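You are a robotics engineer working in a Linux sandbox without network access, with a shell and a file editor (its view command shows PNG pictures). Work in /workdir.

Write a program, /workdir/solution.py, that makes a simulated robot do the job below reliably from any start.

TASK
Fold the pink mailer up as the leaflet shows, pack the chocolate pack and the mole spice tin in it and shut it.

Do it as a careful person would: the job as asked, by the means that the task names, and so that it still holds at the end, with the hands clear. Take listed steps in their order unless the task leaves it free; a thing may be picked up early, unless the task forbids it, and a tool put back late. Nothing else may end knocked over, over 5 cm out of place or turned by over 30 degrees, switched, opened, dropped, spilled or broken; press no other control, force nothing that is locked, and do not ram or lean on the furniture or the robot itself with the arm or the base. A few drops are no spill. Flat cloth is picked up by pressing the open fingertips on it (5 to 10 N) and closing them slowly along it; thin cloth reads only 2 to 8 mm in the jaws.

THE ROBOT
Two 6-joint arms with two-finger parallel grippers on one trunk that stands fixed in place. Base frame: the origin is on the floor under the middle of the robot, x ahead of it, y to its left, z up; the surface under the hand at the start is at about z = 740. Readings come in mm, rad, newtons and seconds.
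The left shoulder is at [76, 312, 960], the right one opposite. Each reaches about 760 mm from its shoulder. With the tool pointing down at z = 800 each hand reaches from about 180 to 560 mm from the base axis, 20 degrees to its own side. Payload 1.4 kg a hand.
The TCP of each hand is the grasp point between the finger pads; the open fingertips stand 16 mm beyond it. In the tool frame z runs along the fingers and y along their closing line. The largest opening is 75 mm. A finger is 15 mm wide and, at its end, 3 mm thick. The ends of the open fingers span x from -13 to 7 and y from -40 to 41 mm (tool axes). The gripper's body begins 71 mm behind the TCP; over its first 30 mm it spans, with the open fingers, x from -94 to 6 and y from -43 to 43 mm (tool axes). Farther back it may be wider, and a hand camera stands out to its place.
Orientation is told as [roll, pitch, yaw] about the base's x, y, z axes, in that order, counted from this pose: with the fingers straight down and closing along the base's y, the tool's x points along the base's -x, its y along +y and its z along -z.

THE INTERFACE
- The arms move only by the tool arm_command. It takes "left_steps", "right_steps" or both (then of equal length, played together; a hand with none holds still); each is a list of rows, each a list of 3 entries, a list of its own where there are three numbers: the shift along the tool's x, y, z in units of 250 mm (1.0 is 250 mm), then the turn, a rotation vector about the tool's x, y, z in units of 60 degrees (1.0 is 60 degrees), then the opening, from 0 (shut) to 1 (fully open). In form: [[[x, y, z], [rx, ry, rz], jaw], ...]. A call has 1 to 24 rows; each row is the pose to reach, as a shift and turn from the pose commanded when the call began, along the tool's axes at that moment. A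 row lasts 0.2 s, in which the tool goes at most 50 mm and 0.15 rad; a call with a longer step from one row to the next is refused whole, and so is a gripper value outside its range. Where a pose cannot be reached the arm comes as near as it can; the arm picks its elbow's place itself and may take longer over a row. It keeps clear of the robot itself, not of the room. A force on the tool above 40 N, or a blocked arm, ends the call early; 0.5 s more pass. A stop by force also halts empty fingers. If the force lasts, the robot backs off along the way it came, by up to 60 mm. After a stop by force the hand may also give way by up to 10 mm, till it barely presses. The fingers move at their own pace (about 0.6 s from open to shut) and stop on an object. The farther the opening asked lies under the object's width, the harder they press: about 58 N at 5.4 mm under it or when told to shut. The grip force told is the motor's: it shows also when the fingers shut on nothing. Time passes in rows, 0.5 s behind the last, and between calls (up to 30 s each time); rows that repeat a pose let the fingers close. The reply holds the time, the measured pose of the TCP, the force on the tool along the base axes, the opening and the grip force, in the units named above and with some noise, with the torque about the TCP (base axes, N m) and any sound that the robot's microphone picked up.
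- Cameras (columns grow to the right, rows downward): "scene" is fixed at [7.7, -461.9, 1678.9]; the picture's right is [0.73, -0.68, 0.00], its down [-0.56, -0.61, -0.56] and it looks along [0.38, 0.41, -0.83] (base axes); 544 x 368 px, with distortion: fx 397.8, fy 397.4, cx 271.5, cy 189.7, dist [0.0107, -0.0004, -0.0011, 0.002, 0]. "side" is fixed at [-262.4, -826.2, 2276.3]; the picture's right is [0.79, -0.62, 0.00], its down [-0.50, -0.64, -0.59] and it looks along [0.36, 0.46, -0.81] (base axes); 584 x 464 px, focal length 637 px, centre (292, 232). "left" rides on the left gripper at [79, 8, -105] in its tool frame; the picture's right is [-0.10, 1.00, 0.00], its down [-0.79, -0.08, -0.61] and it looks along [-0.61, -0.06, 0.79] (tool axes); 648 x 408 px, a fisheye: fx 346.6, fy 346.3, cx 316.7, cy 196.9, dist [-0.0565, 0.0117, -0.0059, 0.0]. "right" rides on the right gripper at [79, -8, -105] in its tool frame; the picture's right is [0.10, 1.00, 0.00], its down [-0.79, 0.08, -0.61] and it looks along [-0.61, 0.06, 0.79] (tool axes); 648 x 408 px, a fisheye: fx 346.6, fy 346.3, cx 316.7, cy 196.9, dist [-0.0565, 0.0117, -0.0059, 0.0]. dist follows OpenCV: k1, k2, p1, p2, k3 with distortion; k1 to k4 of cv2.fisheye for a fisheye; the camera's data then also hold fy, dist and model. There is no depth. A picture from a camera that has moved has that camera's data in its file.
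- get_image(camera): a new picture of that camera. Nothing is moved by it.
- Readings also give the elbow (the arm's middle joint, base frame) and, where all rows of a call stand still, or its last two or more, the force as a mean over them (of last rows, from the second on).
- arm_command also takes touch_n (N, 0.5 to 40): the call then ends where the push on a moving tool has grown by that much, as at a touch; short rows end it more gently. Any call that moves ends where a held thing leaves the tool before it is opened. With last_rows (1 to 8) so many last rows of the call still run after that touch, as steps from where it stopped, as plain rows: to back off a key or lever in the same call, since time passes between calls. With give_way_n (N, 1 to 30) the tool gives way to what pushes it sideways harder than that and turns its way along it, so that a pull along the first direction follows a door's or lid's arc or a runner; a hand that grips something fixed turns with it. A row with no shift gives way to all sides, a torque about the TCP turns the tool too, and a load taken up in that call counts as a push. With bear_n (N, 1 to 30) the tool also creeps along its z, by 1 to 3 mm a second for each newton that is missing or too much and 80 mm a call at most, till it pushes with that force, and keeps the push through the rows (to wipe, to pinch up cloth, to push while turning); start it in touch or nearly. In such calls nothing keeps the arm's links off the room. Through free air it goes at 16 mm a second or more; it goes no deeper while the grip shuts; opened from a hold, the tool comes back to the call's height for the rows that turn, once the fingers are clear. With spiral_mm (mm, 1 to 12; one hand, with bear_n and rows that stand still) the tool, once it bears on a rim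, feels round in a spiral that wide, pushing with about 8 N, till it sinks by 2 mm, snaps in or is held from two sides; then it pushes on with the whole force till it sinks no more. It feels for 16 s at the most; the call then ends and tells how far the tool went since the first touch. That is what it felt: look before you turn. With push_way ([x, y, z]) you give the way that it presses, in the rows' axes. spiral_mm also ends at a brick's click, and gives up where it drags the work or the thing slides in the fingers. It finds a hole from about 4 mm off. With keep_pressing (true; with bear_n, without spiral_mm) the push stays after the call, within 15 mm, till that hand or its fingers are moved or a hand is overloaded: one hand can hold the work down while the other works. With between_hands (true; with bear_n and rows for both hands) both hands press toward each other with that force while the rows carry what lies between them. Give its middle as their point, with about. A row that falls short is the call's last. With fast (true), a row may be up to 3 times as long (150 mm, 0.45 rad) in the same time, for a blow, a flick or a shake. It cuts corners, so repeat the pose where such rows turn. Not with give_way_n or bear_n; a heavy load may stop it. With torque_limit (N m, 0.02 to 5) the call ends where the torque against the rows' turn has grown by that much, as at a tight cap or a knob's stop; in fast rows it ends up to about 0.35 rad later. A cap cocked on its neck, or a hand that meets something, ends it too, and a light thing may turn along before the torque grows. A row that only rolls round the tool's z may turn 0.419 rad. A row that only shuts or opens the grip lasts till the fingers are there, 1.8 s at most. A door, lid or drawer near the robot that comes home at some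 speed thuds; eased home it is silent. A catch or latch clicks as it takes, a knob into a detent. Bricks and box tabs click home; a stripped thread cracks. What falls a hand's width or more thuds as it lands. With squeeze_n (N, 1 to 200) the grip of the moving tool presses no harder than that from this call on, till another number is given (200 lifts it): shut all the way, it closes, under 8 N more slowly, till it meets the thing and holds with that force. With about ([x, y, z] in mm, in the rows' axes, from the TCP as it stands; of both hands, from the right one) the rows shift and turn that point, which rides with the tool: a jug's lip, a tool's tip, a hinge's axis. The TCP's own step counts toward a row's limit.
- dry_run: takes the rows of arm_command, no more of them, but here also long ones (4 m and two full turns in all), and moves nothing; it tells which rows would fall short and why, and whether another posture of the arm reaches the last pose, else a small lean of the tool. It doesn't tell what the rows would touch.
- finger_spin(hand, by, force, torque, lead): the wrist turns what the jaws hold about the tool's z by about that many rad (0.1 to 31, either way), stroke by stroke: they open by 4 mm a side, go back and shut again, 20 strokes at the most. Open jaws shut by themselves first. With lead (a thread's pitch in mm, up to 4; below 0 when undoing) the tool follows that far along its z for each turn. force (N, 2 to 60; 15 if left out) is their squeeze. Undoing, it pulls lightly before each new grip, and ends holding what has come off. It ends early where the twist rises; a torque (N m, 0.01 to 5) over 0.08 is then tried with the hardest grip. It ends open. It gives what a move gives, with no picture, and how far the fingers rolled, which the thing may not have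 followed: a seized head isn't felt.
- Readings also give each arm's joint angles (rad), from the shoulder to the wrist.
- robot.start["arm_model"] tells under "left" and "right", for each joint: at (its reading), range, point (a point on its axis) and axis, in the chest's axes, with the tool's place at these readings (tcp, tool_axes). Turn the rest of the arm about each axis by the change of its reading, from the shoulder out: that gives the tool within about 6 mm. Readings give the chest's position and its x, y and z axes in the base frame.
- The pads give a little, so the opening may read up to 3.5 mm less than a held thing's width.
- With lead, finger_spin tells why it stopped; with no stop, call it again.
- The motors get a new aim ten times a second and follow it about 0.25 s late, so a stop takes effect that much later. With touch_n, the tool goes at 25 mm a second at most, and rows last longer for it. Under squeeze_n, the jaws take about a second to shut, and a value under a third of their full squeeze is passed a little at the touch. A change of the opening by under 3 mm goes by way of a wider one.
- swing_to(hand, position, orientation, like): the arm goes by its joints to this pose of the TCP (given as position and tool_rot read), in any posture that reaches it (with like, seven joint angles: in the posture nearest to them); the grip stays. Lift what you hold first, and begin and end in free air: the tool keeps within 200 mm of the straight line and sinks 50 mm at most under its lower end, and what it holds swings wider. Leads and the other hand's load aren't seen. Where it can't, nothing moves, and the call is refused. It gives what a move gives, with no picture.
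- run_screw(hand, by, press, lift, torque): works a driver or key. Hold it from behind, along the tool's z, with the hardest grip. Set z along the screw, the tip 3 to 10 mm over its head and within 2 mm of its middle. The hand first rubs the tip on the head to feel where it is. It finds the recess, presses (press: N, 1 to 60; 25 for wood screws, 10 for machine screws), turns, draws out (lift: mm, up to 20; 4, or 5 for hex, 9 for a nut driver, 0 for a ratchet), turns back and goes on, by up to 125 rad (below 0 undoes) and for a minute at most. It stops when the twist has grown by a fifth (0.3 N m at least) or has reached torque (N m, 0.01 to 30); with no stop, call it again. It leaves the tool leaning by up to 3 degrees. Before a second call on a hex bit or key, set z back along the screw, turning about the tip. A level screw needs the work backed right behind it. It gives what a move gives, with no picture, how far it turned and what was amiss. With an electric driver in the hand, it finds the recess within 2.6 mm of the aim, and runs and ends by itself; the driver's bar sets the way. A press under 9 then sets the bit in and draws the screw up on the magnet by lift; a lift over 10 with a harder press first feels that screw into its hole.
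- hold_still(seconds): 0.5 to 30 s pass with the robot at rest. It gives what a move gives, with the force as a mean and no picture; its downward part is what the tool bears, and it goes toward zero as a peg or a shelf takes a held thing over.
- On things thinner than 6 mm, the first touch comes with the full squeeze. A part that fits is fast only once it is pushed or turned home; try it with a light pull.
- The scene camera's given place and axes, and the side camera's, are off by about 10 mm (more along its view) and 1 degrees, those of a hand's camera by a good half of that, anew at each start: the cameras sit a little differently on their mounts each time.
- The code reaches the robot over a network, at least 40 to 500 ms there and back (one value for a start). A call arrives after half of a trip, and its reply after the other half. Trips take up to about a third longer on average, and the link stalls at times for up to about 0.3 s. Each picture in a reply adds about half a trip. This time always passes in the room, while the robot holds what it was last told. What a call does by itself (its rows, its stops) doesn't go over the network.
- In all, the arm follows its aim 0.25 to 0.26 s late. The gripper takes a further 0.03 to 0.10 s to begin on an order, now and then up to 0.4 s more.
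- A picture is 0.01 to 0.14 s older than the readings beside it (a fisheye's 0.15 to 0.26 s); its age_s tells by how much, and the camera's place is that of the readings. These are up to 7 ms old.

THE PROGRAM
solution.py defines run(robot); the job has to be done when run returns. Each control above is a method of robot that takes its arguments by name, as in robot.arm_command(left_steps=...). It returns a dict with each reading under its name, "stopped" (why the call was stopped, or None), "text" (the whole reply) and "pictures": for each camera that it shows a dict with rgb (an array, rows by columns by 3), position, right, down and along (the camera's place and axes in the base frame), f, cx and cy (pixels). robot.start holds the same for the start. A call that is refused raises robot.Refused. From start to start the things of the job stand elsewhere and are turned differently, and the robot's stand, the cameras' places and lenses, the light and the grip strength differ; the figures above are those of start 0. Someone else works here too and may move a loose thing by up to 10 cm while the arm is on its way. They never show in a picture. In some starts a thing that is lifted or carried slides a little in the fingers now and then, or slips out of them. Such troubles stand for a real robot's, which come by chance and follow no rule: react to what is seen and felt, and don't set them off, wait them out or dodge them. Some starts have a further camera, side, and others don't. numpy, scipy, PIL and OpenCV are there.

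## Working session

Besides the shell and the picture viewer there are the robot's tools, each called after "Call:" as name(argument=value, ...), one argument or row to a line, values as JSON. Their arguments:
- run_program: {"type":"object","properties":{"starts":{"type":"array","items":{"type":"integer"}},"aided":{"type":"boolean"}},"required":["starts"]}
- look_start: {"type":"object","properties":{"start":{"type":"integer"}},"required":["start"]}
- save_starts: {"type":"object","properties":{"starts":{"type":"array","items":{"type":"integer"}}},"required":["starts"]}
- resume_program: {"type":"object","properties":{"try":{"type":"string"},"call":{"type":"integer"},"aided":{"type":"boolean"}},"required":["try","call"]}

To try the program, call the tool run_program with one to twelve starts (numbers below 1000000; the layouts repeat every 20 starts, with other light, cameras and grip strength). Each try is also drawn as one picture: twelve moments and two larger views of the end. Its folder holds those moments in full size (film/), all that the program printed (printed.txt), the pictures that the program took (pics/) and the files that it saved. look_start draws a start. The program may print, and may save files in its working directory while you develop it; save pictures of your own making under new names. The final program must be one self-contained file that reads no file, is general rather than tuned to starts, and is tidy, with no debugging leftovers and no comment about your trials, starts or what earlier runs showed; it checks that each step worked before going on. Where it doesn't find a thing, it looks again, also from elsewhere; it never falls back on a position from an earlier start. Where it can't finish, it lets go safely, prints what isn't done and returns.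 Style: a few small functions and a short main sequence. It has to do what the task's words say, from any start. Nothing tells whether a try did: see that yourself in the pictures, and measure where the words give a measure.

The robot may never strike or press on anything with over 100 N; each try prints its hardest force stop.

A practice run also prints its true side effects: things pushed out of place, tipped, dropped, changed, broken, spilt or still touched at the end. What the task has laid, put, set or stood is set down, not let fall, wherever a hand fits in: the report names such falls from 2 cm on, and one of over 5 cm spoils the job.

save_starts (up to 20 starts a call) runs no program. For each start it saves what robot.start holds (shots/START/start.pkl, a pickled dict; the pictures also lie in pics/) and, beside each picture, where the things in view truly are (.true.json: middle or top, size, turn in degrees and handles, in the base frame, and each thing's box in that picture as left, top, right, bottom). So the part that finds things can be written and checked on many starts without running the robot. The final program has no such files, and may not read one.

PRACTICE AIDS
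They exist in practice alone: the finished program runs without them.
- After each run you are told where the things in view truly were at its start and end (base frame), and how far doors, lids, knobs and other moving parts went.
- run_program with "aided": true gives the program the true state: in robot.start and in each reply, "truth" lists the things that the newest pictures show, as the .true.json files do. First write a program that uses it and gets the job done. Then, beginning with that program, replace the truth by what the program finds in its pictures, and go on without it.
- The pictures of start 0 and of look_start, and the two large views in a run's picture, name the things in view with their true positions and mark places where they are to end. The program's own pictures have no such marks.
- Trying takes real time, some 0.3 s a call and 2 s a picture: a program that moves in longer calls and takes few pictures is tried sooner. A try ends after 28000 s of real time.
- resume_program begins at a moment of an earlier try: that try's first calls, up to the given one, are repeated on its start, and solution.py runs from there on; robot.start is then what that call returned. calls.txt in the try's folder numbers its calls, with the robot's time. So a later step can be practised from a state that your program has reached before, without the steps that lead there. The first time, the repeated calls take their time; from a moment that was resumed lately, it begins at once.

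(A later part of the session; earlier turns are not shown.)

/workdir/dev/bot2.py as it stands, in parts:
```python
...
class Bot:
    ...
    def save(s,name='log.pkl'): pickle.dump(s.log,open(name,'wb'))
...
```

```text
start 303: the program ran to its end; ended at 972 s after 512 calls; force stops 0; side effects: none; picture: runs/086_start303/film.png
truly, at the start (base frame, mm): pink mailer middle [392.0, -38.0, 741.0], turned -129.0 degrees; chocolate pack middle [357.0, 235.0, 750.0], turned 42.0 degrees; pink mailer inside top [396.0, -41.0, 743.0], turned -129.0 degrees; mole spice tin middle [637.0, -273.0, 750.0], turned -164.0 degrees; pink mailer left front ear middle [397.0, 97.0, 741.0], turned to -0.0 degrees (shut 90.0, open 0.0); pink mailer front wall middle [328.0, 14.0, 741.0], turned to 0.0 degrees (shut 90.0, open 0.0); pink mailer left outer wall middle [468.0, 55.0, 741.0], turned to -0.0 degrees (shut 90.0, open 0.0); pink mailer left wall top middle [490.0, 82.0, 741.0], turned to -0.0 degrees (shut 90.0, open 0.0); pink mailer right front ear middle [261.0, -71.0, 741.0], turned to -0.0 degrees (shut 90.0, open 0.0); pink mailer left inner wall middle [511.0, 108.0, 741.0], turned to -0.0 degrees (shut 90.0, open 0.0); pink mailer left back ear middle [524.0, -6.0, 741.0], turned to 0.0 degrees (shut 90.0, open 0.0); pink mailer back wall middle [457.0, -91.0, 741.0], turned to -0.0 degrees (shut 90.0, open 0.0); pink mailer right outer wall middle [317.0, -132.0, 741.0], turned to -0.0 degrees (shut 90.0, open 0.0); pink mailer right wall top middle [295.0, -159.0, 741.0], turned to -0.0 degrees (shut 90.0, open 0.0); pink mailer right back ear middle [388.0, -173.0, 741.0], turned to 0.0 degrees (shut 90.0, open 0.0); pink mailer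 right inner wall middle [274.0, -185.0, 741.0], turned to -0.0 degrees (shut 90.0, open 0.0)
truly, at the end (base frame, mm): pink mailer middle [414.0, -6.0, 741.0], turned -91.0 degrees; chocolate pack middle [422.0, -8.0, 753.0], turned -93.0 degrees; pink mailer inside top [418.0, -7.0, 743.0], turned -91.0 degrees; mole spice tin middle [416.0, -7.0, 773.0], turned -169.0 degrees; pink mailer left wall top middle [415.0, 79.0, 804.0], turned to 93.3 degrees (shut 90.0, open 0.0); pink mailer right wall top middle [412.0, -92.0, 804.0], turned to 93.8 degrees (shut 90.0, open 0.0); pink mailer right front ear middle [380.0, -91.0, 773.0], turned to 89.4 degrees (shut 90.0, open 0.0); pink mailer left front ear middle [384.0, 79.0, 773.0], turned to 89.4 degrees (shut 90.0, open 0.0); pink mailer right outer wall middle [412.0, -95.0, 773.0], turned to 89.6 degrees (shut 90.0, open 0.0); pink mailer left outer wall middle [415.0, 82.0, 773.0], turned to 89.6 degrees (shut 90.0, open 0.0); pink mailer left lid wing middle [416.0, 71.0, 779.0], turned to 89.0 degrees (shut 90.0, open 0.0); pink mailer right lid wing middle [414.0, -83.0, 779.0], turned to 91.4 degrees (shut 90.0, open 0.0); pink mailer right inner wall middle [412.0, -88.0, 773.0], turned to 85.5 degrees (shut 90.0, open 0.0); pink mailer left inner wall middle [415.0, 75.0, 773.0], turned to 86.1 degrees (shut 90.0, open 0.0); pink mailer right back ear middle [440.0, -92.0, 771.0], turned to 89.5 degrees (shut 90.0, open 0.0); pink mailer left back ear middle [443.0, 78.0, 771.0], turned to 89.5 degrees (shut 90.0, open 0.0)
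truly, parts that move: pink mailer left front ear turns from 90 (shut) to 0 (open) degrees: -0 at the start, -27.9 to 160.2 on the way, 89.4 at the end; pink mailer front wall turns from 90 (shut) to 0 (open) degrees: 0 at the start, 0 to 146.7 on the way, 85 at the end; pink mailer left outer wall turns from 90 (shut) to 0 (open) degrees: -0 at the start, -1.7 to 90.4 on the way, 89.6 at the end; pink mailer left wall top turns from 90 (shut) to 0 (open) degrees: -0 at the start, -0 to 97.5 on the way, 93.3 at the end; pink mailer right front ear turns from 90 (shut) to 0 (open) degrees: -0 at the start, -27.9 to 156.2 on the way, 89.4 at the end; pink mailer left inner wall turns from 90 (shut) to 0 (open) degrees: -0 at the start, -0.1 to 110.3 on the way, 86.1 at the end; pink mailer left back ear turns from 90 (shut) to 0 (open) degrees: 0 at the start, -24.4 to 158.6 on the way, 89.5 at the end; pink mailer back wall turns from 90 (shut) to 0 (open) degrees: -0 at the start, -0 to 145.2 on the way, 91.2 at the end

start 304: the program ran to its end; ended at 972 s after 515 calls; force stops 0; side effects: none; picture: runs/086_start304/film.png
truly, at the start (base frame, mm): pink mailer middle [348.0, -1.0, 741.0], turned -100.0 degrees; chocolate pack middle [493.0, 284.0, 750.0], turned 46.0 degrees; pink mailer inside top [352.0, -1.0, 743.0], turned -100.0 degrees; mole spice tin middle [489.0, -240.0, 750.0], turned -161.0 degrees; pink mailer right inner wall middle [317.0, -187.0, 741.0], turned to -0.0 degrees (shut 90.0, open 0.0); pink mailer right wall top middle [323.0, -153.0, 741.0], turned to -0.0 degrees (shut 90.0, open 0.0); pink mailer left inner wall middle [380.0, 185.0, 741.0], turned to -0.0 degrees (shut 90.0, open 0.0); pink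 mailer right outer wall middle [329.0, -119.0, 741.0], turned to -0.0 degrees (shut 90.0, open 0.0); pink mailer right front ear middle [250.0, -93.0, 741.0], turned to -0.0 degrees (shut 90.0, open 0.0); pink mailer left wall top middle [374.0, 152.0, 741.0], turned to -0.0 degrees (shut 90.0, open 0.0); pink mailer right back ear middle [411.0, -120.0, 741.0], turned to 0.0 degrees (shut 90.0, open 0.0)
truly, at the end (base frame, mm): pink mailer middle [402.0, 0.0, 741.0], turned -89.0 degrees; chocolate pack middle [415.0, 0.0, 753.0], turned -89.0 degrees; pink mailer inside top [406.0, 0.0, 743.0], turned -89.0 degrees; mole spice tin middle [408.0, 1.0, 773.0], turned -174.0 degrees; pink mailer left wall top middle [401.0, 85.0, 804.0], turned to 93.5 degrees (shut 90.0, open 0.0); pink mailer right wall top middle [403.0, -85.0, 804.0], turned to 93.9 degrees (shut 90.0, open 0.0); pink mailer left front ear middle [370.0, 85.0, 773.0], turned to 89.4 degrees (shut 90.0, open 0.0); pink mailer right front ear middle [372.0, -85.0, 773.0], turned to 89.6 degrees (shut 90.0, open 0.0); pink mailer left outer wall middle [401.0, 89.0, 773.0], turned to 89.6 degrees (shut 90.0, open 0.0); pink mailer left lid wing middle [403.0, 77.0, 779.0], turned to 91.2 degrees (shut 90.0, open 0.0); pink mailer left inner wall middle [401.0, 82.0, 773.0], turned to 85.9 degrees (shut 90.0, open 0.0); pink mailer right outer wall middle [403.0, -88.0, 773.0], turned to 89.6 degrees (shut 90.0, open 0.0); pink mailer right lid wing middle [404.0, -77.0, 779.0], turned to 90.3 degrees (shut 90.0, open 0.0); pink mailer right inner wall middle [403.0, -81.0, 773.0], turned to 85.4 degrees (shut 90.0, open 0.0); pink mailer left back ear middle [429.0, 86.0, 771.0], turned to 89.5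 degrees (shut 90.0, open 0.0); pink mailer right back ear middle [431.0, -85.0, 771.0], turned to 89.6 degrees (shut 90.0, open 0.0)
truly, parts that move: pink mailer right inner wall turns from 90 (shut) to 0 (open) degrees: -0 at the start, -0 to 110.4 on the way, 85.4 at the end; pink mailer right wall top turns from 90 (shut) to 0 (open) degrees: -0 at the start, -0 to 95.2 on the way, 93.9 at the end; pink mailer left inner wall turns from 90 (shut) to 0 (open) degrees: -0 at the start, -0.1 to 110.2 on the way, 85.9 at the end; pink mailer right outer wall turns from 90 (shut) to 0 (open) degrees: -0 at the start, -0 to 90.5 on the way, 89.6 at the end; pink mailer right front ear turns from 90 (shut) to 0 (open) degrees: -0 at the start, -27.9 to 156.6 on the way, 89.6 at the end; pink mailer left wall top turns from 90 (shut) to 0 (open) degrees: -0 at the start, -0 to 97.3 on the way, 93.5 at the end; pink mailer right back ear turns from 90 (shut) to 0 (open) degrees: 0 at the start, -10.7 to 160.7 on the way, 89.6 at the end; pink mailer left front ear turns from 90 (shut) to 0 (open) degrees: -0 at the start, -27.9 to 153.7 on the way, 89.4 at the end

start 305: the program ran to its end; ended at 896 s after 512 calls; force stops 0; side effects: none; picture: runs/086_start305/film.png
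truly, at the start (base frame, mm): pink mailer middle [377.0, 174.0, 741.0], turned -125.0 degrees; chocolate pack middle [672.0, 305.0, 750.0], turned 140.0 degrees; pink mailer inside top [380.0, 172.0, 743.0], turned -125.0 degrees; mole spice tin middle [556.0, -166.0, 750.0], turned 67.0 degrees; pink mailer left front ear middle [372.0, 309.0, 741.0], turned to -0.0 degrees (shut 90.0, open 0.0); pink mailer front wall middle [309.0, 222.0, 741.0], turned to 0.0 degrees (shut 90.0, open 0.0); pink mailer left outer wall middle [446.0, 273.0, 741.0], turned to -0.0 degrees (shut 90.0, open 0.0); pink mailer left wall top middle [466.0, 301.0, 741.0], turned to -0.0 degrees (shut 90.0, open 0.0); pink mailer left inner wall middle [485.0, 329.0, 741.0], turned to -0.0 degrees (shut 90.0, open 0.0); pink mailer left back ear middle [505.0, 216.0, 741.0], turned to 0.0 degrees (shut 90.0, open 0.0); pink mailer back wall middle [445.0, 126.0, 741.0], turned to -0.0 degrees (shut 90.0, open 0.0); pink mailer right front ear middle [248.0, 133.0, 741.0], turned to -0.0 degrees (shut 90.0, open 0.0); pink mailer right outer wall middle [308.0, 76.0, 741.0], turned to -0.0 degrees (shut 90.0, open 0.0); pink mailer right back ear middle [382.0, 39.0, 741.0], turned to 0.0 degrees (shut 90.0, open 0.0); pink mailer right wall top middle [288.0, 47.0, 741.0], turned to -0.0 degrees (shut 90.0, open 0.0); pink mailer left lid wing middle [569.0, 162.0, 741.0], turned to 0.0 degrees (shut 90.0, open 0.0)
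truly, at the end (base frame, mm): pink mailer middle [405.0, -1.0, 741.0], turned -91.0 degrees; chocolate pack middle [416.0, -3.0, 753.0], turned 87.0 degrees; pink mailer inside top [409.0, -1.0, 743.0], turned -91.0 degrees; mole spice tin middle [406.0, 1.0, 773.0], turned 45.0 degrees; pink mailer left wall top middle [406.0, 85.0, 804.0], turned to 92.3 degrees (shut 90.0, open 0.0); pink mailer right wall top middle [404.0, -86.0, 804.0], turned to 94.0 degrees (shut 90.0, open 0.0); pink mailer left front ear middle [374.0, 85.0, 773.0], turned to 89.4 degrees (shut 90.0, open 0.0); pink mailer right front ear middle [372.0, -85.0, 773.0], turned to 89.4 degrees (shut 90.0, open 0.0); pink mailer left outer wall middle [406.0, 88.0, 773.0], turned to 89.6 degrees (shut 90.0, open 0.0); pink mailer right outer wall middle [404.0, -89.0, 773.0], turned to 89.6 degrees (shut 90.0, open 0.0); pink mailer left lid wing middle [407.0, 77.0, 779.0], turned to 89.7 degrees (shut 90.0, open 0.0); pink mailer right lid wing middle [405.0, -78.0, 779.0], turned to 90.0 degrees (shut 90.0, open 0.0); pink mailer left inner wall middle [406.0, 81.0, 774.0], turned to 87.0 degrees (shut 90.0, open 0.0); pink mailer right inner wall middle [404.0, -82.0, 773.0], turned to 85.4 degrees (shut 90.0, open 0.0); pink mailer left back ear middle [434.0, 84.0, 771.0], turned to 89.5 degrees (shut 90.0, open 0.0); pink mailer right back ear middle [432.0, -86.0, 771.0], turned to 90.0 degrees (shut 90.0, open 0.0)
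truly, parts that move: pink mailer left front ear turns from 90 (shut) to 0 (open) degrees: -0 at the start, -23.1 to 161.8 on the way, 89.4 at the end; pink mailer front wall turns from 90 (shut) to 0 (open) degrees: 0 at the start, 0 to 144.7 on the way, 85 at the end; pink mailer left outer wall turns from 90 (shut) to 0 (open) degrees: -0 at the start, -1.6 to 90.7 on the way, 89.6 at the end; pink mailer left wall top turns from 90 (shut) to 0 (open) degrees: -0 at the start, -0 to 95.3 on the way, 92.3 at the end; pink mailer left inner wall turns from 90 (shut) to 0 (open) degrees: -0 at the start, -0.1 to 111.3 on the way, 87 at the end; pink mailer left back ear turns from 90 (shut) to 0 (open) degrees: 0 at the start, -24.8 to 157.9 on the way, 89.5 at the end; pink mailer back wall turns from 90 (shut) to 0 (open) degrees: -0 at the start, -0 to 145.4 on the way, 91.2 at the end; pink mailer right front ear turns from 90 (shut) to 0 (open) degrees: -0 at the start, -22.9 to 155.4 on the way, 89.4 at the end

start 306: the program ran to its end; ended at 1041 s after 585 calls; force stops 0; side effects: none; picture: runs/086_start306/film.png
truly, at the start (base frame, mm): pink mailer middle [286.0, 159.0, 741.0], turned -81.0 degrees; chocolate pack middle [521.0, 312.0, 750.0], turned -81.0 degrees; pink mailer inside top [290.0, 159.0, 743.0], turned -81.0 degrees; mole spice tin middle [430.0, -193.0, 750.0], turned 107.0 degrees; pink mailer left back ear middle [350.0, 278.0, 741.0], turned to 0.0 degrees (shut 90.0, open 0.0); pink mailer left outer wall middle [268.0, 277.0, 742.0], turned to 0.0 degrees (shut 90.0, open 0.0); pink mailer left wall top middle [262.0, 312.0, 742.0], turned to -0.0 degrees (shut 90.0, open 0.0); pink mailer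 left lid wing middle [433.0, 283.0, 742.0], turned to 0.0 degrees (shut 90.0, open 0.0); pink mailer left inner wall middle [257.0, 345.0, 742.0], turned to 0.0 degrees (shut 90.0, open 0.0); pink mailer back wall middle [368.0, 172.0, 741.0], turned to -0.0 degrees (shut 90.0, open 0.0); pink mailer lid middle [449.0, 184.0, 741.0], turned to -0.0 degrees (shut 90.0, open 0.0); pink mailer left front ear middle [189.0, 252.0, 741.0], turned to -0.0 degrees (shut 90.0, open 0.0); pink mailer front wall middle [204.0, 146.0, 741.0], turned to 0.0 degrees (shut 90.0, open 0.0); pink mailer tuck flap middle [525.0, 196.0, 741.0], turned to -0.0 degrees (shut 90.0, open 0.0); pink mailer right back ear middle [383.0, 65.0, 741.0], turned to 0.0 degrees (shut 90.0, open 0.0); pink mailer right lid wing middle [464.0, 85.0, 741.0], turned to 0.0 degrees (shut 90.0, open 0.0)
truly, at the end (base frame, mm): pink mailer middle [396.0, -3.0, 741.0], turned -92.0 degrees; chocolate pack middle [404.0, -4.0, 753.0], turned -93.0 degrees; pink mailer inside top [400.0, -3.0, 743.0], turned -92.0 degrees; mole spice tin middle [396.0, -2.0, 773.0], turned 83.0 degrees; pink mailer left wall top middle [400.0, 82.0, 804.0], turned to 93.1 degrees (shut 90.0, open 0.0); pink mailer right wall top middle [393.0, -88.0, 804.0], turned to 94.2 degrees (shut 90.0, open 0.0); pink mailer left front ear middle [368.0, 83.0, 773.0], turned to 89.4 degrees (shut 90.0, open 0.0); pink mailer right front ear middle [361.0, -87.0, 773.0], turned to 89.6 degrees (shut 90.0, open 0.0); pink mailer left outer wall middle [400.0, 85.0, 773.0], turned to 89.6 degrees (shut 90.0, open 0.0); pink mailer right outer wall middle [393.0, -91.0, 773.0], turned to 89.6 degrees (shut 90.0, open 0.0); pink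 mailer right lid wing middle [395.0, -79.0, 779.0], turned to 91.4 degrees (shut 90.0, open 0.0); pink mailer left lid wing middle [401.0, 71.0, 779.0], turned to 98.1 degrees (shut 90.0, open 0.0); pink mailer left inner wall middle [400.0, 78.0, 773.0], turned to 86.3 degrees (shut 90.0, open 0.0); pink mailer right inner wall middle [393.0, -84.0, 773.0], turned to 85.1 degrees (shut 90.0, open 0.0); pink mailer right back ear middle [421.0, -89.0, 771.0], turned to 89.5 degrees (shut 90.0, open 0.0); pink mailer left back ear middle [428.0, 81.0, 771.0], turned to 89.5 degrees (shut 90.0, open 0.0)
truly, parts that move: pink mailer left back ear turns from 90 (shut) to 0 (open) degrees: 0 at the start, -25.8 to 158.4 on the way, 89.5 at the end; pink mailer left outer wall turns from 90 (shut) to 0 (open) degrees: 0 at the start, -1.5 to 90.5 on the way, 89.6 at the end; pink mailer left wall top turns from 90 (shut) to 0 (open) degrees: -0 at the start, -0 to 97.7 on the way, 93.1 at the end; pink mailer left lid wing turns from 90 (shut) to 0 (open) degrees: 0 at the start, -8.9 to 169.6 on the way, 98.1 at the end; pink mailer left inner wall turns from 90 (shut) to 0 (open) degrees: 0 at the start, -0.1 to 111.3 on the way, 86.3 at the end; pink mailer back wall turns from 90 (shut) to 0 (open) degrees: -0 at the start, -0 to 145.7 on the way, 91.2 at the end; pink mailer lid turns from 90 (shut) to 0 (open) degrees: -0 at the start, -11.5 to 91.5 on the way, 91.4 at the end; pink mailer left front ear turns from 90 (shut) to 0 (open) degrees: -0 at the start, -28.3 to 162.3 on the way, 89.4 at the end

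start 307: the program ran to its end; ended at 1109 s after 538 calls; force stops 0; side effects: none; picture: runs/086_start307/film.png
truly, at the start (base frame, mm): pink mailer middle [296.0, 87.0, 741.0], turned -78.0 degrees; chocolate pack middle [460.0, 300.0, 750.0], turned 25.0 degrees; pink mailer inside top [300.0, 87.0, 743.0], turned -78.0 degrees; mole spice tin middle [625.0, -255.0, 750.0], turned -150.0 degrees; pink mailer left wall top middle [265.0, 238.0, 741.0], turned to -0.0 degrees (shut 90.0, open 0.0); pink mailer left back ear middle [354.0, 208.0, 741.0], turned to 0.0 degrees (shut 90.0, open 0.0); pink mailer left outer wall middle [272.0, 204.0, 741.0], turned to -0.0 degrees (shut 90.0, open 0.0); pink mailer left inner wall middle [258.0, 272.0, 741.0], turned to -0.0 degrees (shut 90.0, open 0.0); pink mailer left lid wing middle [437.0, 218.0, 741.0], turned to 0.0 degrees (shut 90.0, open 0.0); pink mailer left front ear middle [194.0, 176.0, 741.0], turned to -0.0 degrees (shut 90.0, open 0.0); pink mailer back wall middle [377.0, 103.0, 741.0], turned to -0.0 degrees (shut 90.0, open 0.0); pink mailer lid middle [457.0, 120.0, 741.0], turned to -0.0 degrees (shut 90.0, open 0.0); pink mailer front wall middle [215.0, 70.0, 741.0], turned to 0.0 degrees (shut 90.0, open 0.0); pink mailer tuck flap middle [533.0, 135.0, 741.0], turned to -0.0 degrees (shut 90.0, open 0.0); pink mailer right back ear middle [397.0, -2.0, 741.0], turned to 0.0 degrees (shut 90.0, open 0.0); pink mailer right outer wall middle [320.0, -31.0, 741.0], turned to -0.0 degrees (shut 90.0, open 0.0)
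truly, at the end (base frame, mm): pink mailer middle [393.0, 7.0, 741.0], turned -89.0 degrees; chocolate pack middle [404.0, 9.0, 753.0], turned -90.0 degrees; pink mailer inside top [397.0, 7.0, 743.0], turned -89.0 degrees; mole spice tin middle [396.0, 8.0, 773.0], turned -154.0 degrees; pink mailer left wall top middle [392.0, 92.0, 804.0], turned to 93.3 degrees (shut 90.0, open 0.0); pink mailer right wall top middle [395.0, -78.0, 804.0], turned to 94.0 degrees (shut 90.0, open 0.0); pink mailer left front ear middle [360.0, 91.0, 773.0], turned to 89.4 degrees (shut 90.0, open 0.0); pink mailer right front ear middle [363.0, -79.0, 773.0], turned to 89.8 degrees (shut 90.0, open 0.0); pink mailer left outer wall middle [392.0, 95.0, 773.0], turned to 89.6 degrees (shut 90.0, open 0.0); pink mailer left lid wing middle [393.0, 84.0, 779.0], turned to 89.1 degrees (shut 90.0, open 0.0); pink mailer right outer wall middle [395.0, -82.0, 773.0], turned to 89.6 degrees (shut 90.0, open 0.0); pink mailer left inner wall middle [392.0, 88.0, 773.0], turned to 86.0 degrees (shut 90.0, open 0.0); pink mailer right lid wing middle [396.0, -70.0, 779.0], turned to 90.6 degrees (shut 90.0, open 0.0); pink mailer right inner wall middle [395.0, -75.0, 773.0], turned to 85.4 degrees (shut 90.0, open 0.0); pink mailer left back ear middle [420.0, 92.0, 771.0], turned to 89.5 degrees (shut 90.0, open 0.0); pink mailer right back ear middle [423.0, -78.0, 771.0], turned to 89.9 degrees (shut 90.0, open 0.0)
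truly, parts that move: pink mailer left wall top turns from 90 (shut) to 0 (open) degrees: -0 at the start, -0 to 94.3 on the way, 93.3 at the end; pink mailer left back ear turns from 90 (shut) to 0 (open) degrees: 0 at the start, -22.7 to 159.1 on the way, 89.5 at the end; pink mailer left outer wall turns from 90 (shut) to 0 (open) degrees: -0 at the start, -1.1 to 90.5 on the way, 89.6 at the end; pink mailer left inner wall turns from 90 (shut) to 0 (open) degrees: -0 at the start, -0 to 112.1 on the way, 86 at the end; pink mailer left lid wing turns from 90 (shut) to 0 (open) degrees: 0 at the start, -11 to 157.4 on the way, 89.1 at the end; pink mailer left front ear turns from 90 (shut) to 0 (open) degrees: -0 at the start, -29 to 157.2 on the way, 89.4 at the end; pink mailer back wall turns from 90 (shut) to 0 (open) degrees: -0 at the start, -0 to 144.5 on the way, 91.2 at the end; pink mailer lid turns from 90 (shut) to 0 (open) degrees: -0 at the start, -10.2 to 91.5 on the way, 91.4 at the end

start 308: the program ran to its end; ended at 949 s after 545 calls; force stops 0; side effects: none; picture: runs/086_start308/film.png
truly, at the start (base frame, mm): pink mailer middle [275.0, 62.0, 741.0], turned -75.0 degrees; chocolate pack middle [454.0, 324.0, 750.0], turned -133.0 degrees; pink mailer inside top [279.0, 63.0, 743.0], turned -75.0 degrees; mole spice tin middle [499.0, -179.0, 750.0], turned 165.0 degrees; masa trough middle [531.0, -582.0, 752.0], turned -82.0 degrees; crank grip middle [705.0, -485.0, 767.0], turned -90.0 degrees; pink mailer left inner wall middle [226.0, 245.0, 741.0], turned to -0.0 degrees (shut 90.0, open 0.0); pink mailer right inner wall middle [325.0, -120.0, 741.0], turned to -0.0 degrees (shut 90.0, open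 0.0); bed stone middle [720.0, -590.0, 755.0], turned -80.0 degrees; pink mailer left wall top middle [235.0, 212.0, 741.0], turned to -0.0 degrees (shut 90.0, open 0.0); pink mailer right wall top middle [316.0, -87.0, 741.0], turned to -0.0 degrees (shut 90.0, open 0.0)
truly, at the end (base frame, mm): pink mailer middle [397.0, 8.0, 741.0], turned -89.0 degrees; chocolate pack middle [405.0, 9.0, 753.0], turned 90.0 degrees; pink mailer inside top [401.0, 8.0, 743.0], turned -89.0 degrees; pink mailer right wall top middle [399.0, -77.0, 804.0], turned to 93.9 degrees (shut 90.0, open 0.0); pink mailer left wall top middle [395.0, 93.0, 805.0], turned to 89.2 degrees (shut 90.0, open 0.0); pink mailer right front ear middle [367.0, -78.0, 773.0], turned to 89.7 degrees (shut 90.0, open 0.0); pink mailer left front ear middle [364.0, 92.0, 773.0], turned to 89.4 degrees (shut 90.0, open 0.0); pink mailer right outer wall middle [399.0, -81.0, 773.0], turned to 89.6 degrees (shut 90.0, open 0.0); pink mailer left outer wall middle [395.0, 96.0, 773.0], turned to 89.6 degrees (shut 90.0, open 0.0); pink mailer right lid wing middle [400.0, -68.0, 779.0], turned to 91.9 degrees (shut 90.0, open 0.0); pink mailer left lid wing middle [397.0, 84.0, 779.0], turned to 91.2 degrees (shut 90.0, open 0.0); pink mailer left inner wall middle [395.0, 89.0, 774.0], turned to 90.1 degrees (shut 90.0, open 0.0); pink mailer right inner wall middle [399.0, -74.0, 773.0], turned to 85.5 degrees (shut 90.0, open 0.0); pink mailer right back ear middle [427.0, -77.0, 771.0], turned to 89.5 degrees (shut 90.0, open 0.0); pink mailer left back ear middle [423.0, 94.0, 771.0], turned to 89.5 degrees (shut 90.0, open 0.0); pink mailer lid middle [397.0, 8.0, 802.0], turned to 91.4 degrees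 (shut 90.0, open 0.0)
truly, parts that move: pink mailer left inner wall turns from 90 (shut) to 0 (open) degrees: -0 at the start, -0.1 to 110.6 on the way, 90.1 at the end; pink mailer right inner wall turns from 90 (shut) to 0 (open) degrees: -0 at the start, -0 to 111.3 on the way, 85.5 at the end; pink mailer left wall top turns from 90 (shut) to 0 (open) degrees: -0 at the start, -0 to 93.3 on the way, 89.2 at the end; pink mailer right wall top turns from 90 (shut) to 0 (open) degrees: -0 at the start, -0 to 94.3 on the way, 93.9 at the end; pink mailer left outer wall turns from 90 (shut) to 0 (open) degrees: -0 at the start, -2.1 to 90.5 on the way, 89.6 at the end; pink mailer left back ear turns from 90 (shut) to 0 (open) degrees: 0 at the start, -23.9 to 155.6 on the way, 89.5 at the end; pink mailer left front ear turns from 90 (shut) to 0 (open) degrees: -0 at the start, -27.9 to 154.9 on the way, 89.4 at the end; pink mailer left lid wing turns from 90 (shut) to 0 (open) degrees: 0 at the start, -7.9 to 156.7 on the way, 91.2 at the end

start 309: the program ran to its end; ended at 1109 s after 607 calls; force stops 0; side effects: none; picture: runs/086_start309/film.png
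truly, at the start (base frame, mm): pink mailer middle [298.0, -34.0, 741.0], turned -62.0 degrees; chocolate pack middle [520.0, 227.0, 750.0], turned -29.0 degrees; pink mailer inside top [301.0, -32.0, 743.0], turned -62.0 degrees; mole spice tin middle [571.0, -192.0, 750.0], turned -75.0 degrees; masa trough middle [531.0, -632.0, 752.0], turned -82.0 degrees; pink mailer right inner wall middle [386.0, -201.0, 741.0], turned to -0.0 degrees (shut 90.0, open 0.0); pink mailer right wall top middle [370.0, -171.0, 741.0], turned to -0.0 degrees (shut 90.0, open 0.0); pink mailer right front ear middle [276.0, -167.0, 741.0], turned to -0.0 degrees (shut 90.0, open 0.0); pink mailer left inner wall middle [209.0, 133.0, 741.0], turned to -0.0 degrees (shut 90.0, open 0.0); crank grip middle [705.0, -535.0, 767.0], turned -90.0 degrees; pink mailer right outer wall middle [354.0, -140.0, 741.0], turned to -0.0 degrees (shut 90.0, open 0.0); pink mailer left lid wing middle [396.0, 131.0, 741.0], turned to 0.0 degrees (shut 90.0, open 0.0); pink mailer left wall top middle [225.0, 103.0, 741.0], turned to -0.0 degrees (shut 90.0, open 0.0); pink mailer left back ear middle [319.0, 99.0, 741.0], turned to 0.0 degrees (shut 90.0, open 0.0)
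truly, at the end (base frame, mm): pink mailer middle [404.0, 14.0, 741.0], turned -89.0 degrees; chocolate pack middle [413.0, 16.0, 753.0], turned -88.0 degrees; pink mailer inside top [408.0, 14.0, 743.0], turned -89.0 degrees; mole spice tin middle [403.0, 17.0, 773.0], turned -88.0 degrees; pink mailer right wall top middle [405.0, -71.0, 804.0], turned to 93.8 degrees (shut 90.0, open 0.0); pink mailer left wall top middle [403.0, 99.0, 804.0], turned to 93.3 degrees (shut 90.0, open 0.0); pink mailer right front ear middle [374.0, -71.0, 773.0], turned to 89.4 degrees (shut 90.0, open 0.0); pink mailer left front ear middle [372.0, 99.0, 773.0], turned to 89.4 degrees (shut 90.0, open 0.0); pink mailer right outer wall middle [405.0, -74.0, 773.0], turned to 89.6 degrees (shut 90.0, open 0.0); pink mailer right lid wing middle [406.0, -61.0, 779.0], turned to 94.2 degrees (shut 90.0, open 0.0); pink mailer right inner wall middle [405.0, -67.0, 773.0], turned to 85.5 degrees (shut 90.0, open 0.0); pink mailer left outer wall middle [403.0, 103.0, 773.0], turned to 89.6 degrees (shut 90.0, open 0.0); pink mailer left lid wing middle [405.0, 89.0, 779.0], turned to 95.6 degrees (shut 90.0, open 0.0); pink mailer left inner wall middle [403.0, 96.0, 773.0], turned to 86.1 degrees (shut 90.0, open 0.0); pink mailer left back ear middle [431.0, 99.0, 771.0], turned to 89.5 degrees (shut 90.0, open 0.0); pink mailer lid middle [404.0, 14.0, 802.0], turned to 91.4 degrees (shut 90.0, open 0.0)
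truly, parts that move: pink mailer right inner wall turns from 90 (shut) to 0 (open) degrees: -0 at the start, -0 to 111.1 on the way, 85.5 at the end; pink mailer right wall top turns from 90 (shut) to 0 (open) degrees: -0 at the start, -0 to 95.9 on the way, 93.8 at the end; pink mailer right front ear turns from 90 (shut) to 0 (open) degrees: -0 at the start, -27.9 to 159.3 on the way, 89.4 at the end; pink mailer left inner wall turns from 90 (shut) to 0 (open) degrees: -0 at the start, -0 to 110.6 on the way, 86.1 at the end; pink mailer right outer wall turns from 90 (shut) to 0 (open) degrees: -0 at the start, -0 to 90.5 on the way, 89.6 at the end; pink mailer left lid wing turns from 90 (shut) to 0 (open) degrees: 0 at the start, -9.7 to 169.8 on the way, 95.6 at the end; pink mailer left wall top turns from 90 (shut) to 0 (open) degrees: -0 at the start, -0 to 96.2 on the way, 93.3 at the end; pink mailer left back ear turns from 90 (shut) to 0 (open) degrees: 0 at the start, -27.6 to 158.9 on the way, 89.5 at the end

start 310: the program ran to its end; ended at 1060 s after 577 calls; force stops 1, the hardest at 40 N; side effects: none; picture: runs/086_start310/film.png
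truly, at the start (base frame, mm): pink mailer middle [401.0, 96.0, 741.0], turned -104.0 degrees; chocolate pack middle [566.0, 362.0, 750.0], turned 110.0 degrees; pink mailer inside top [405.0, 96.0, 743.0], turned -104.0 degrees; mole spice tin middle [465.0, -138.0, 750.0], turned -64.0 degrees; pink mailer right inner wall middle [355.0, -87.0, 741.0], turned to -0.0 degrees (shut 90.0, open 0.0); pink mailer left front ear middle [348.0, 221.0, 741.0], turned to -0.0 degrees (shut 90.0, open 0.0); pink mailer left inner wall middle [447.0, 280.0, 741.0], turned to -0.0 degrees (shut 90.0, open 0.0); pink mailer left wall top middle [439.0, 247.0, 741.0], turned to -0.0 degrees (shut 90.0, open 0.0); pink mailer right wall top middle [363.0, -54.0, 741.0], turned to -0.0 degrees (shut 90.0, open 0.0); pink mailer left outer wall middle [430.0, 213.0, 741.0], turned to -0.0 degrees (shut 90.0, open 0.0); masa trough middle [631.0, -582.0, 752.0], turned -82.0 degrees
truly, at the end (base frame, mm): pink mailer middle [398.0, 5.0, 741.0], turned -90.0 degrees; chocolate pack middle [406.0, 4.0, 753.0], turned 90.0 degrees; pink mailer inside top [402.0, 5.0, 743.0], turned -90.0 degrees; mole spice tin middle [400.0, 5.0, 773.0], turned -90.0 degrees; pink mailer left wall top middle [398.0, 91.0, 804.0], turned to 92.8 degrees (shut 90.0, open 0.0); pink mailer right wall top middle [397.0, -80.0, 804.0], turned to 93.8 degrees (shut 90.0, open 0.0); pink mailer left front ear middle [367.0, 91.0, 773.0], turned to 89.4 degrees (shut 90.0, open 0.0); pink mailer right front ear middle [366.0, -79.0, 773.0], turned to 89.7 degrees (shut 90.0, open 0.0); pink mailer left outer wall middle [398.0, 94.0, 773.0], turned to 89.6 degrees (shut 90.0, open 0.0); pink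 mailer right outer wall middle [397.0, -83.0, 773.0], turned to 89.6 degrees (shut 90.0, open 0.0); pink mailer left lid wing middle [400.0, 80.0, 779.0], turned to 97.0 degrees (shut 90.0, open 0.0); pink mailer left inner wall middle [398.0, 87.0, 774.0], turned to 86.5 degrees (shut 90.0, open 0.0); pink mailer right lid wing middle [399.0, -72.0, 779.0], turned to 89.1 degrees (shut 90.0, open 0.0); pink mailer right inner wall middle [397.0, -76.0, 773.0], turned to 85.6 degrees (shut 90.0, open 0.0); pink mailer left back ear middle [427.0, 90.0, 771.0], turned to 89.5 degrees (shut 90.0, open 0.0); pink mailer right back ear middle [426.0, -80.0, 771.0], turned to 89.7 degrees (shut 90.0, open 0.0)
truly, parts that move: pink mailer right inner wall turns from 90 (shut) to 0 (open) degrees: -0 at the start, -1.6 to 111.6 on the way, 85.6 at the end; pink mailer left front ear turns from 90 (shut) to 0 (open) degrees: -0 at the start, -27.9 to 159.6 on the way, 89.4 at the end; pink mailer left inner wall turns from 90 (shut) to 0 (open) degrees: -0 at the start, -0.1 to 112 on the way, 86.5 at the end; pink mailer left wall top turns from 90 (shut) to 0 (open) degrees: -0 at the start, -0 to 97 on the way, 92.8 at the end; pink mailer right wall top turns from 90 (shut) to 0 (open) degrees: -0 at the start, -0 to 94.8 on the way, 93.8 at the end; pink mailer left outer wall turns from 90 (shut) to 0 (open) degrees: -0 at the start, -2 to 90.5 on the way, 89.6 at the end; pink mailer front wall turns from 90 (shut) to 0 (open) degrees: 0 at the start, 0 to 147 on the way, 84.9 at the end; pink mailer right front ear turns from 90 (shut) to 0 (open) degrees: -0 at the start, -27.9 to 162.9 on the way, 89.7 at the end

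start 311: the program ran to its end; ended at 1034 s after 582 calls; force stops 0; side effects: none; picture: runs/086_start311/film.png
truly, at the start (base frame, mm): pink mailer middle [322.0, 80.0, 741.0], turned -65.0 degrees; chocolate pack middle [463.0, 318.0, 750.0], turned -155.0 degrees; pink mailer inside top [325.0, 81.0, 743.0], turned -65.0 degrees; mole spice tin middle [417.0, -225.0, 750.0], turned 126.0 degrees; pink mailer right front ear middle [293.0, -52.0, 741.0], turned to -0.0 degrees (shut 90.0, open 0.0); pink mailer right wall top middle [387.0, -61.0, 741.0], turned to -0.0 degrees (shut 90.0, open 0.0); pink mailer right inner wall middle [402.0, -91.0, 741.0], turned to -0.0 degrees (shut 90.0, open 0.0); pink mailer right outer wall middle [373.0, -29.0, 741.0], turned to -0.0 degrees (shut 90.0, open 0.0); pink mailer front wall middle [247.0, 45.0, 741.0], turned to 0.0 degrees (shut 90.0, open 0.0); pink mailer right back ear middle [441.0, 17.0, 741.0], turned to 0.0 degrees (shut 90.0, open 0.0); pink mailer back wall middle [397.0, 115.0, 741.0], turned to -0.0 degrees (shut 90.0, open 0.0); pink mailer right lid wing middle [513.0, 59.0, 741.0], turned to 0.0 degrees (shut 90.0, open 0.0); pink mailer left front ear middle [202.0, 142.0, 741.0], turned to -0.0 degrees (shut 90.0, open 0.0); pink mailer lid middle [471.0, 149.0, 741.0], turned to -0.0 degrees (shut 90.0, open 0.0); pink mailer left outer wall middle [271.0, 188.0, 741.0], turned to -0.0 degrees (shut 90.0, open 0.0); pink mailer left inner wall middle [242.0, 251.0, 741.0], turned to -0.0 degrees (shut 90.0, open 0.0)
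truly, at the end (base frame, mm): pink mailer middle [396.0, 9.0, 741.0], turned -90.0 degrees; chocolate pack middle [403.0, 9.0, 753.0], turned 91.0 degrees; mole spice tin middle [397.0, 11.0, 773.0], turned 111.0 degrees; pink mailer right wall top middle [396.0, -76.0, 804.0], turned to 93.9 degrees (shut 90.0, open 0.0); pink mailer left wall top middle [395.0, 94.0, 804.0], turned to 92.1 degrees (shut 90.0, open 0.0); pink mailer right front ear middle [365.0, -76.0, 773.0], turned to 89.8 degrees (shut 90.0, open 0.0); pink mailer left front ear middle [364.0, 94.0, 773.0], turned to 89.4 degrees (shut 90.0, open 0.0); pink mailer right outer wall middle [396.0, -79.0, 773.0], turned to 89.6 degrees (shut 90.0, open 0.0); pink mailer left outer wall middle [395.0, 98.0, 773.0], turned to 89.6 degrees (shut 90.0, open 0.0); pink mailer left lid wing middle [397.0, 87.0, 779.0], turned to 89.0 degrees (shut 90.0, open 0.0); pink mailer right lid wing middle [397.0, -67.0, 779.0], turned to 91.8 degrees (shut 90.0, open 0.0); pink mailer right inner wall middle [396.0, -72.0, 773.0], turned to 85.4 degrees (shut 90.0, open 0.0); pink mailer left inner wall middle [395.0, 91.0, 774.0], turned to 87.3 degrees (shut 90.0, open 0.0); pink mailer left back ear middle [424.0, 94.0, 771.0], turned to 89.5 degrees (shut 90.0, open 0.0); pink mailer lid middle [396.0, 9.0, 802.0], turned to 91.4 degrees (shut 90.0, open 0.0); pink mailer front wall middle [342.0, 9.0, 773.0], turned to 85.0 degrees (shut 90.0, open 0.0)
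truly, parts that move: pink mailer right front ear turns from 90 (shut) to 0 (open) degrees: -0 at the start, -23.4 to 161.5 on the way, 89.8 at the end; pink mailer right wall top turns from 90 (shut) to 0 (open) degrees: -0 at the start, -0 to 95.1 on the way, 93.9 at the end; pink mailer right inner wall turns from 90 (shut) to 0 (open) degrees: -0 at the start, -0.4 to 110.2 on the way, 85.4 at the end; pink mailer right outer wall turns from 90 (shut) to 0 (open) degrees: -0 at the start, -0 to 91 on the way, 89.6 at the end; pink mailer front wall turns from 90 (shut) to 0 (open) degrees: 0 at the start, 0 to 144.9 on the way, 85 at the end; pink mailer right back ear turns from 90 (shut) to 0 (open) degrees: 0 at the start, -10.4 to 163.3 on the way, 89.5 at the end; pink mailer back wall turns from 90 (shut) to 0 (open) degrees: -0 at the start, -0 to 145.3 on the way, 91.2 at the end; pink mailer right lid wing turns from 90 (shut) to 0 (open) degrees: 0 at the start, 0 to 164.3 on the way, 91.8 at the end
```

```bash
cd /workdir; wc -c runs/086_*/printed.txt; cat mont.py; for s in 302 308; do ls runs/086_start$s/pics/*.png | tail -16 | xargs -n1 basename | tr '\n' ' '; echo; done; ls runs/086_start302/film
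python3 - <<'E'
import glob
from PIL import Image, ImageDraw
def sheet(rows,out,w=324,h=204):
    im=Image.new('RGB',(w*len(rows[0]),h*len(rows)))
    for j,r in enumerate(rows):
        for i,f in enumerate(r):
            t=Image.open(f).convert('RGB').resize((w,h)); ImageDraw.Draw(t).text((4,4),f.split('_start')[1][:3]+' '+f.split('/')[-1][:-4],fill=(255,255,0)); im.paste(t,(i*w,j*h))
    im.save(out)
rows=[]
for s in (302,308):
    P=sorted(glob.glob(f'/workdir/runs/086_start{s}/pics/*.png'),key=lambda f:int(f.split('/')[-1].split('_')[0]))
    rows+=[[P[-6],P[-5],P[-1]]]
sheet(rows,'/tmp/tin.png',486,306)
E=[sorted(glob.glob(f'/workdir/runs/086_start{s}/pics/*.png'),key=lambda f:int(f.split('/')[-1].split('_')[0]))[-2] for s in range(300,312)]
sheet([E[i:i+4] for i in (0,4,8)],'/tmp/ends.png',389,245)
E
```

```text
0 runs/086_start300/printed.txt
0 runs/086_start301/printed.txt
0 runs/086_start302/printed.txt
0 runs/086_start303/printed.txt
0 runs/086_start304/printed.txt
0 runs/086_start305/printed.txt
0 runs/086_start306/printed.txt
0 runs/086_start307/printed.txt
0 runs/086_start308/printed.txt
0 runs/086_start309/printed.txt
0 runs/086_start310/printed.txt
0 runs/086_start311/printed.txt
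0 total
import sys
from PIL import Image
# usage: mont.py out cols scale files...
out,cols,sc=sys.argv[1],int(sys.argv[2]),float(sys.argv[3])
ims=[Image.open(f).convert('RGB') for f in sys.argv[4:]]
ims=[i.resize((int(i.width*sc),int(i.height*sc)),Image.LANCZOS) for i in ims]
w=max(i.width for i in ims);h=max(i.height for i in ims)
W=Image.new('RGB',(w*cols,h*((len(ims)+cols-1)//cols)))
for k,i in enumerate(ims): W.paste(i,(w*(k%cols),h*(k//cols)))
W.save(out)
480_left.png 481_right.png 485_right.png 488_right.png 501_left.png 502_right.png 521_left.png 522_right.png 541_left.png 542_right.png 548_left.png 549_right.png 564_left.png 565_right.png 583_left.png 584_right.png 
495_left.png 496_right.png 499_right.png 502_right.png 516_left.png 517_right.png 536_left.png 537_right.png 556_left.png 557_right.png 563_left.png 564_right.png 578_left.png 579_right.png 598_left.png 599_right.png 
00_0s.png
01_36s.png
02_86s.png
03_125s.png
04_178s.png
05_258s.png
06_404s.png
07_562s.png
08_694s.png
09_816s.png
10_1004s.png
11_1123s.png
```

View /tmp/tin.png

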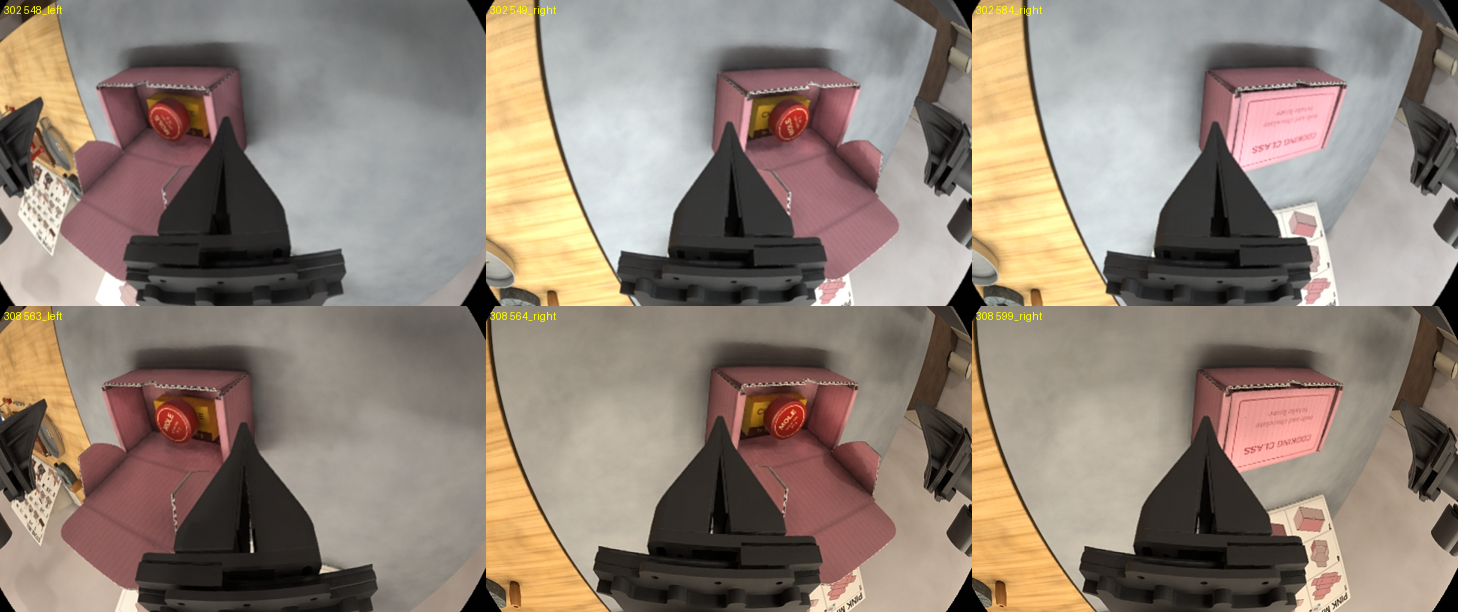

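View /tmp/ends.png

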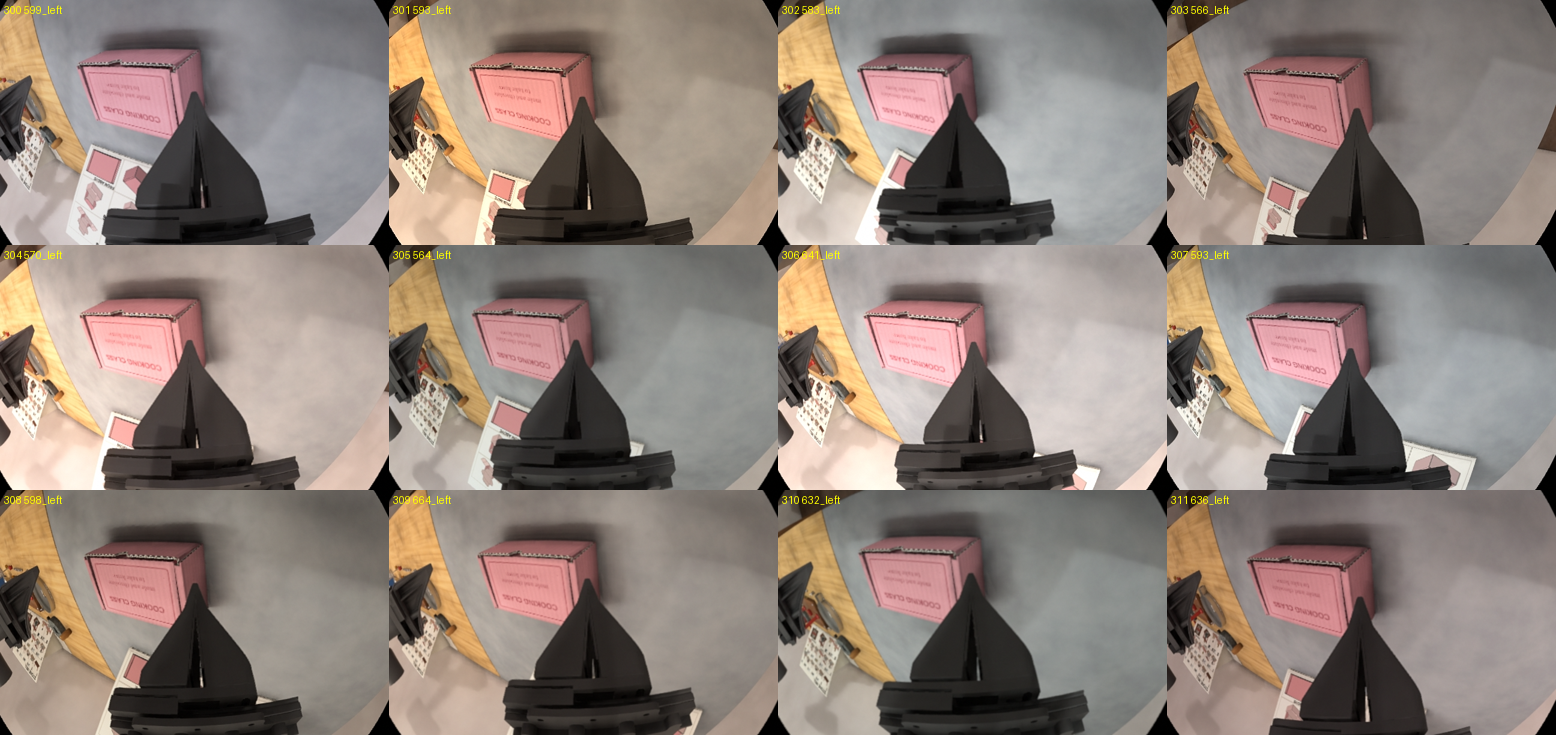

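```bash
cd /workdir; cmp solution.py prog.py && echo same
```

```text
same
```

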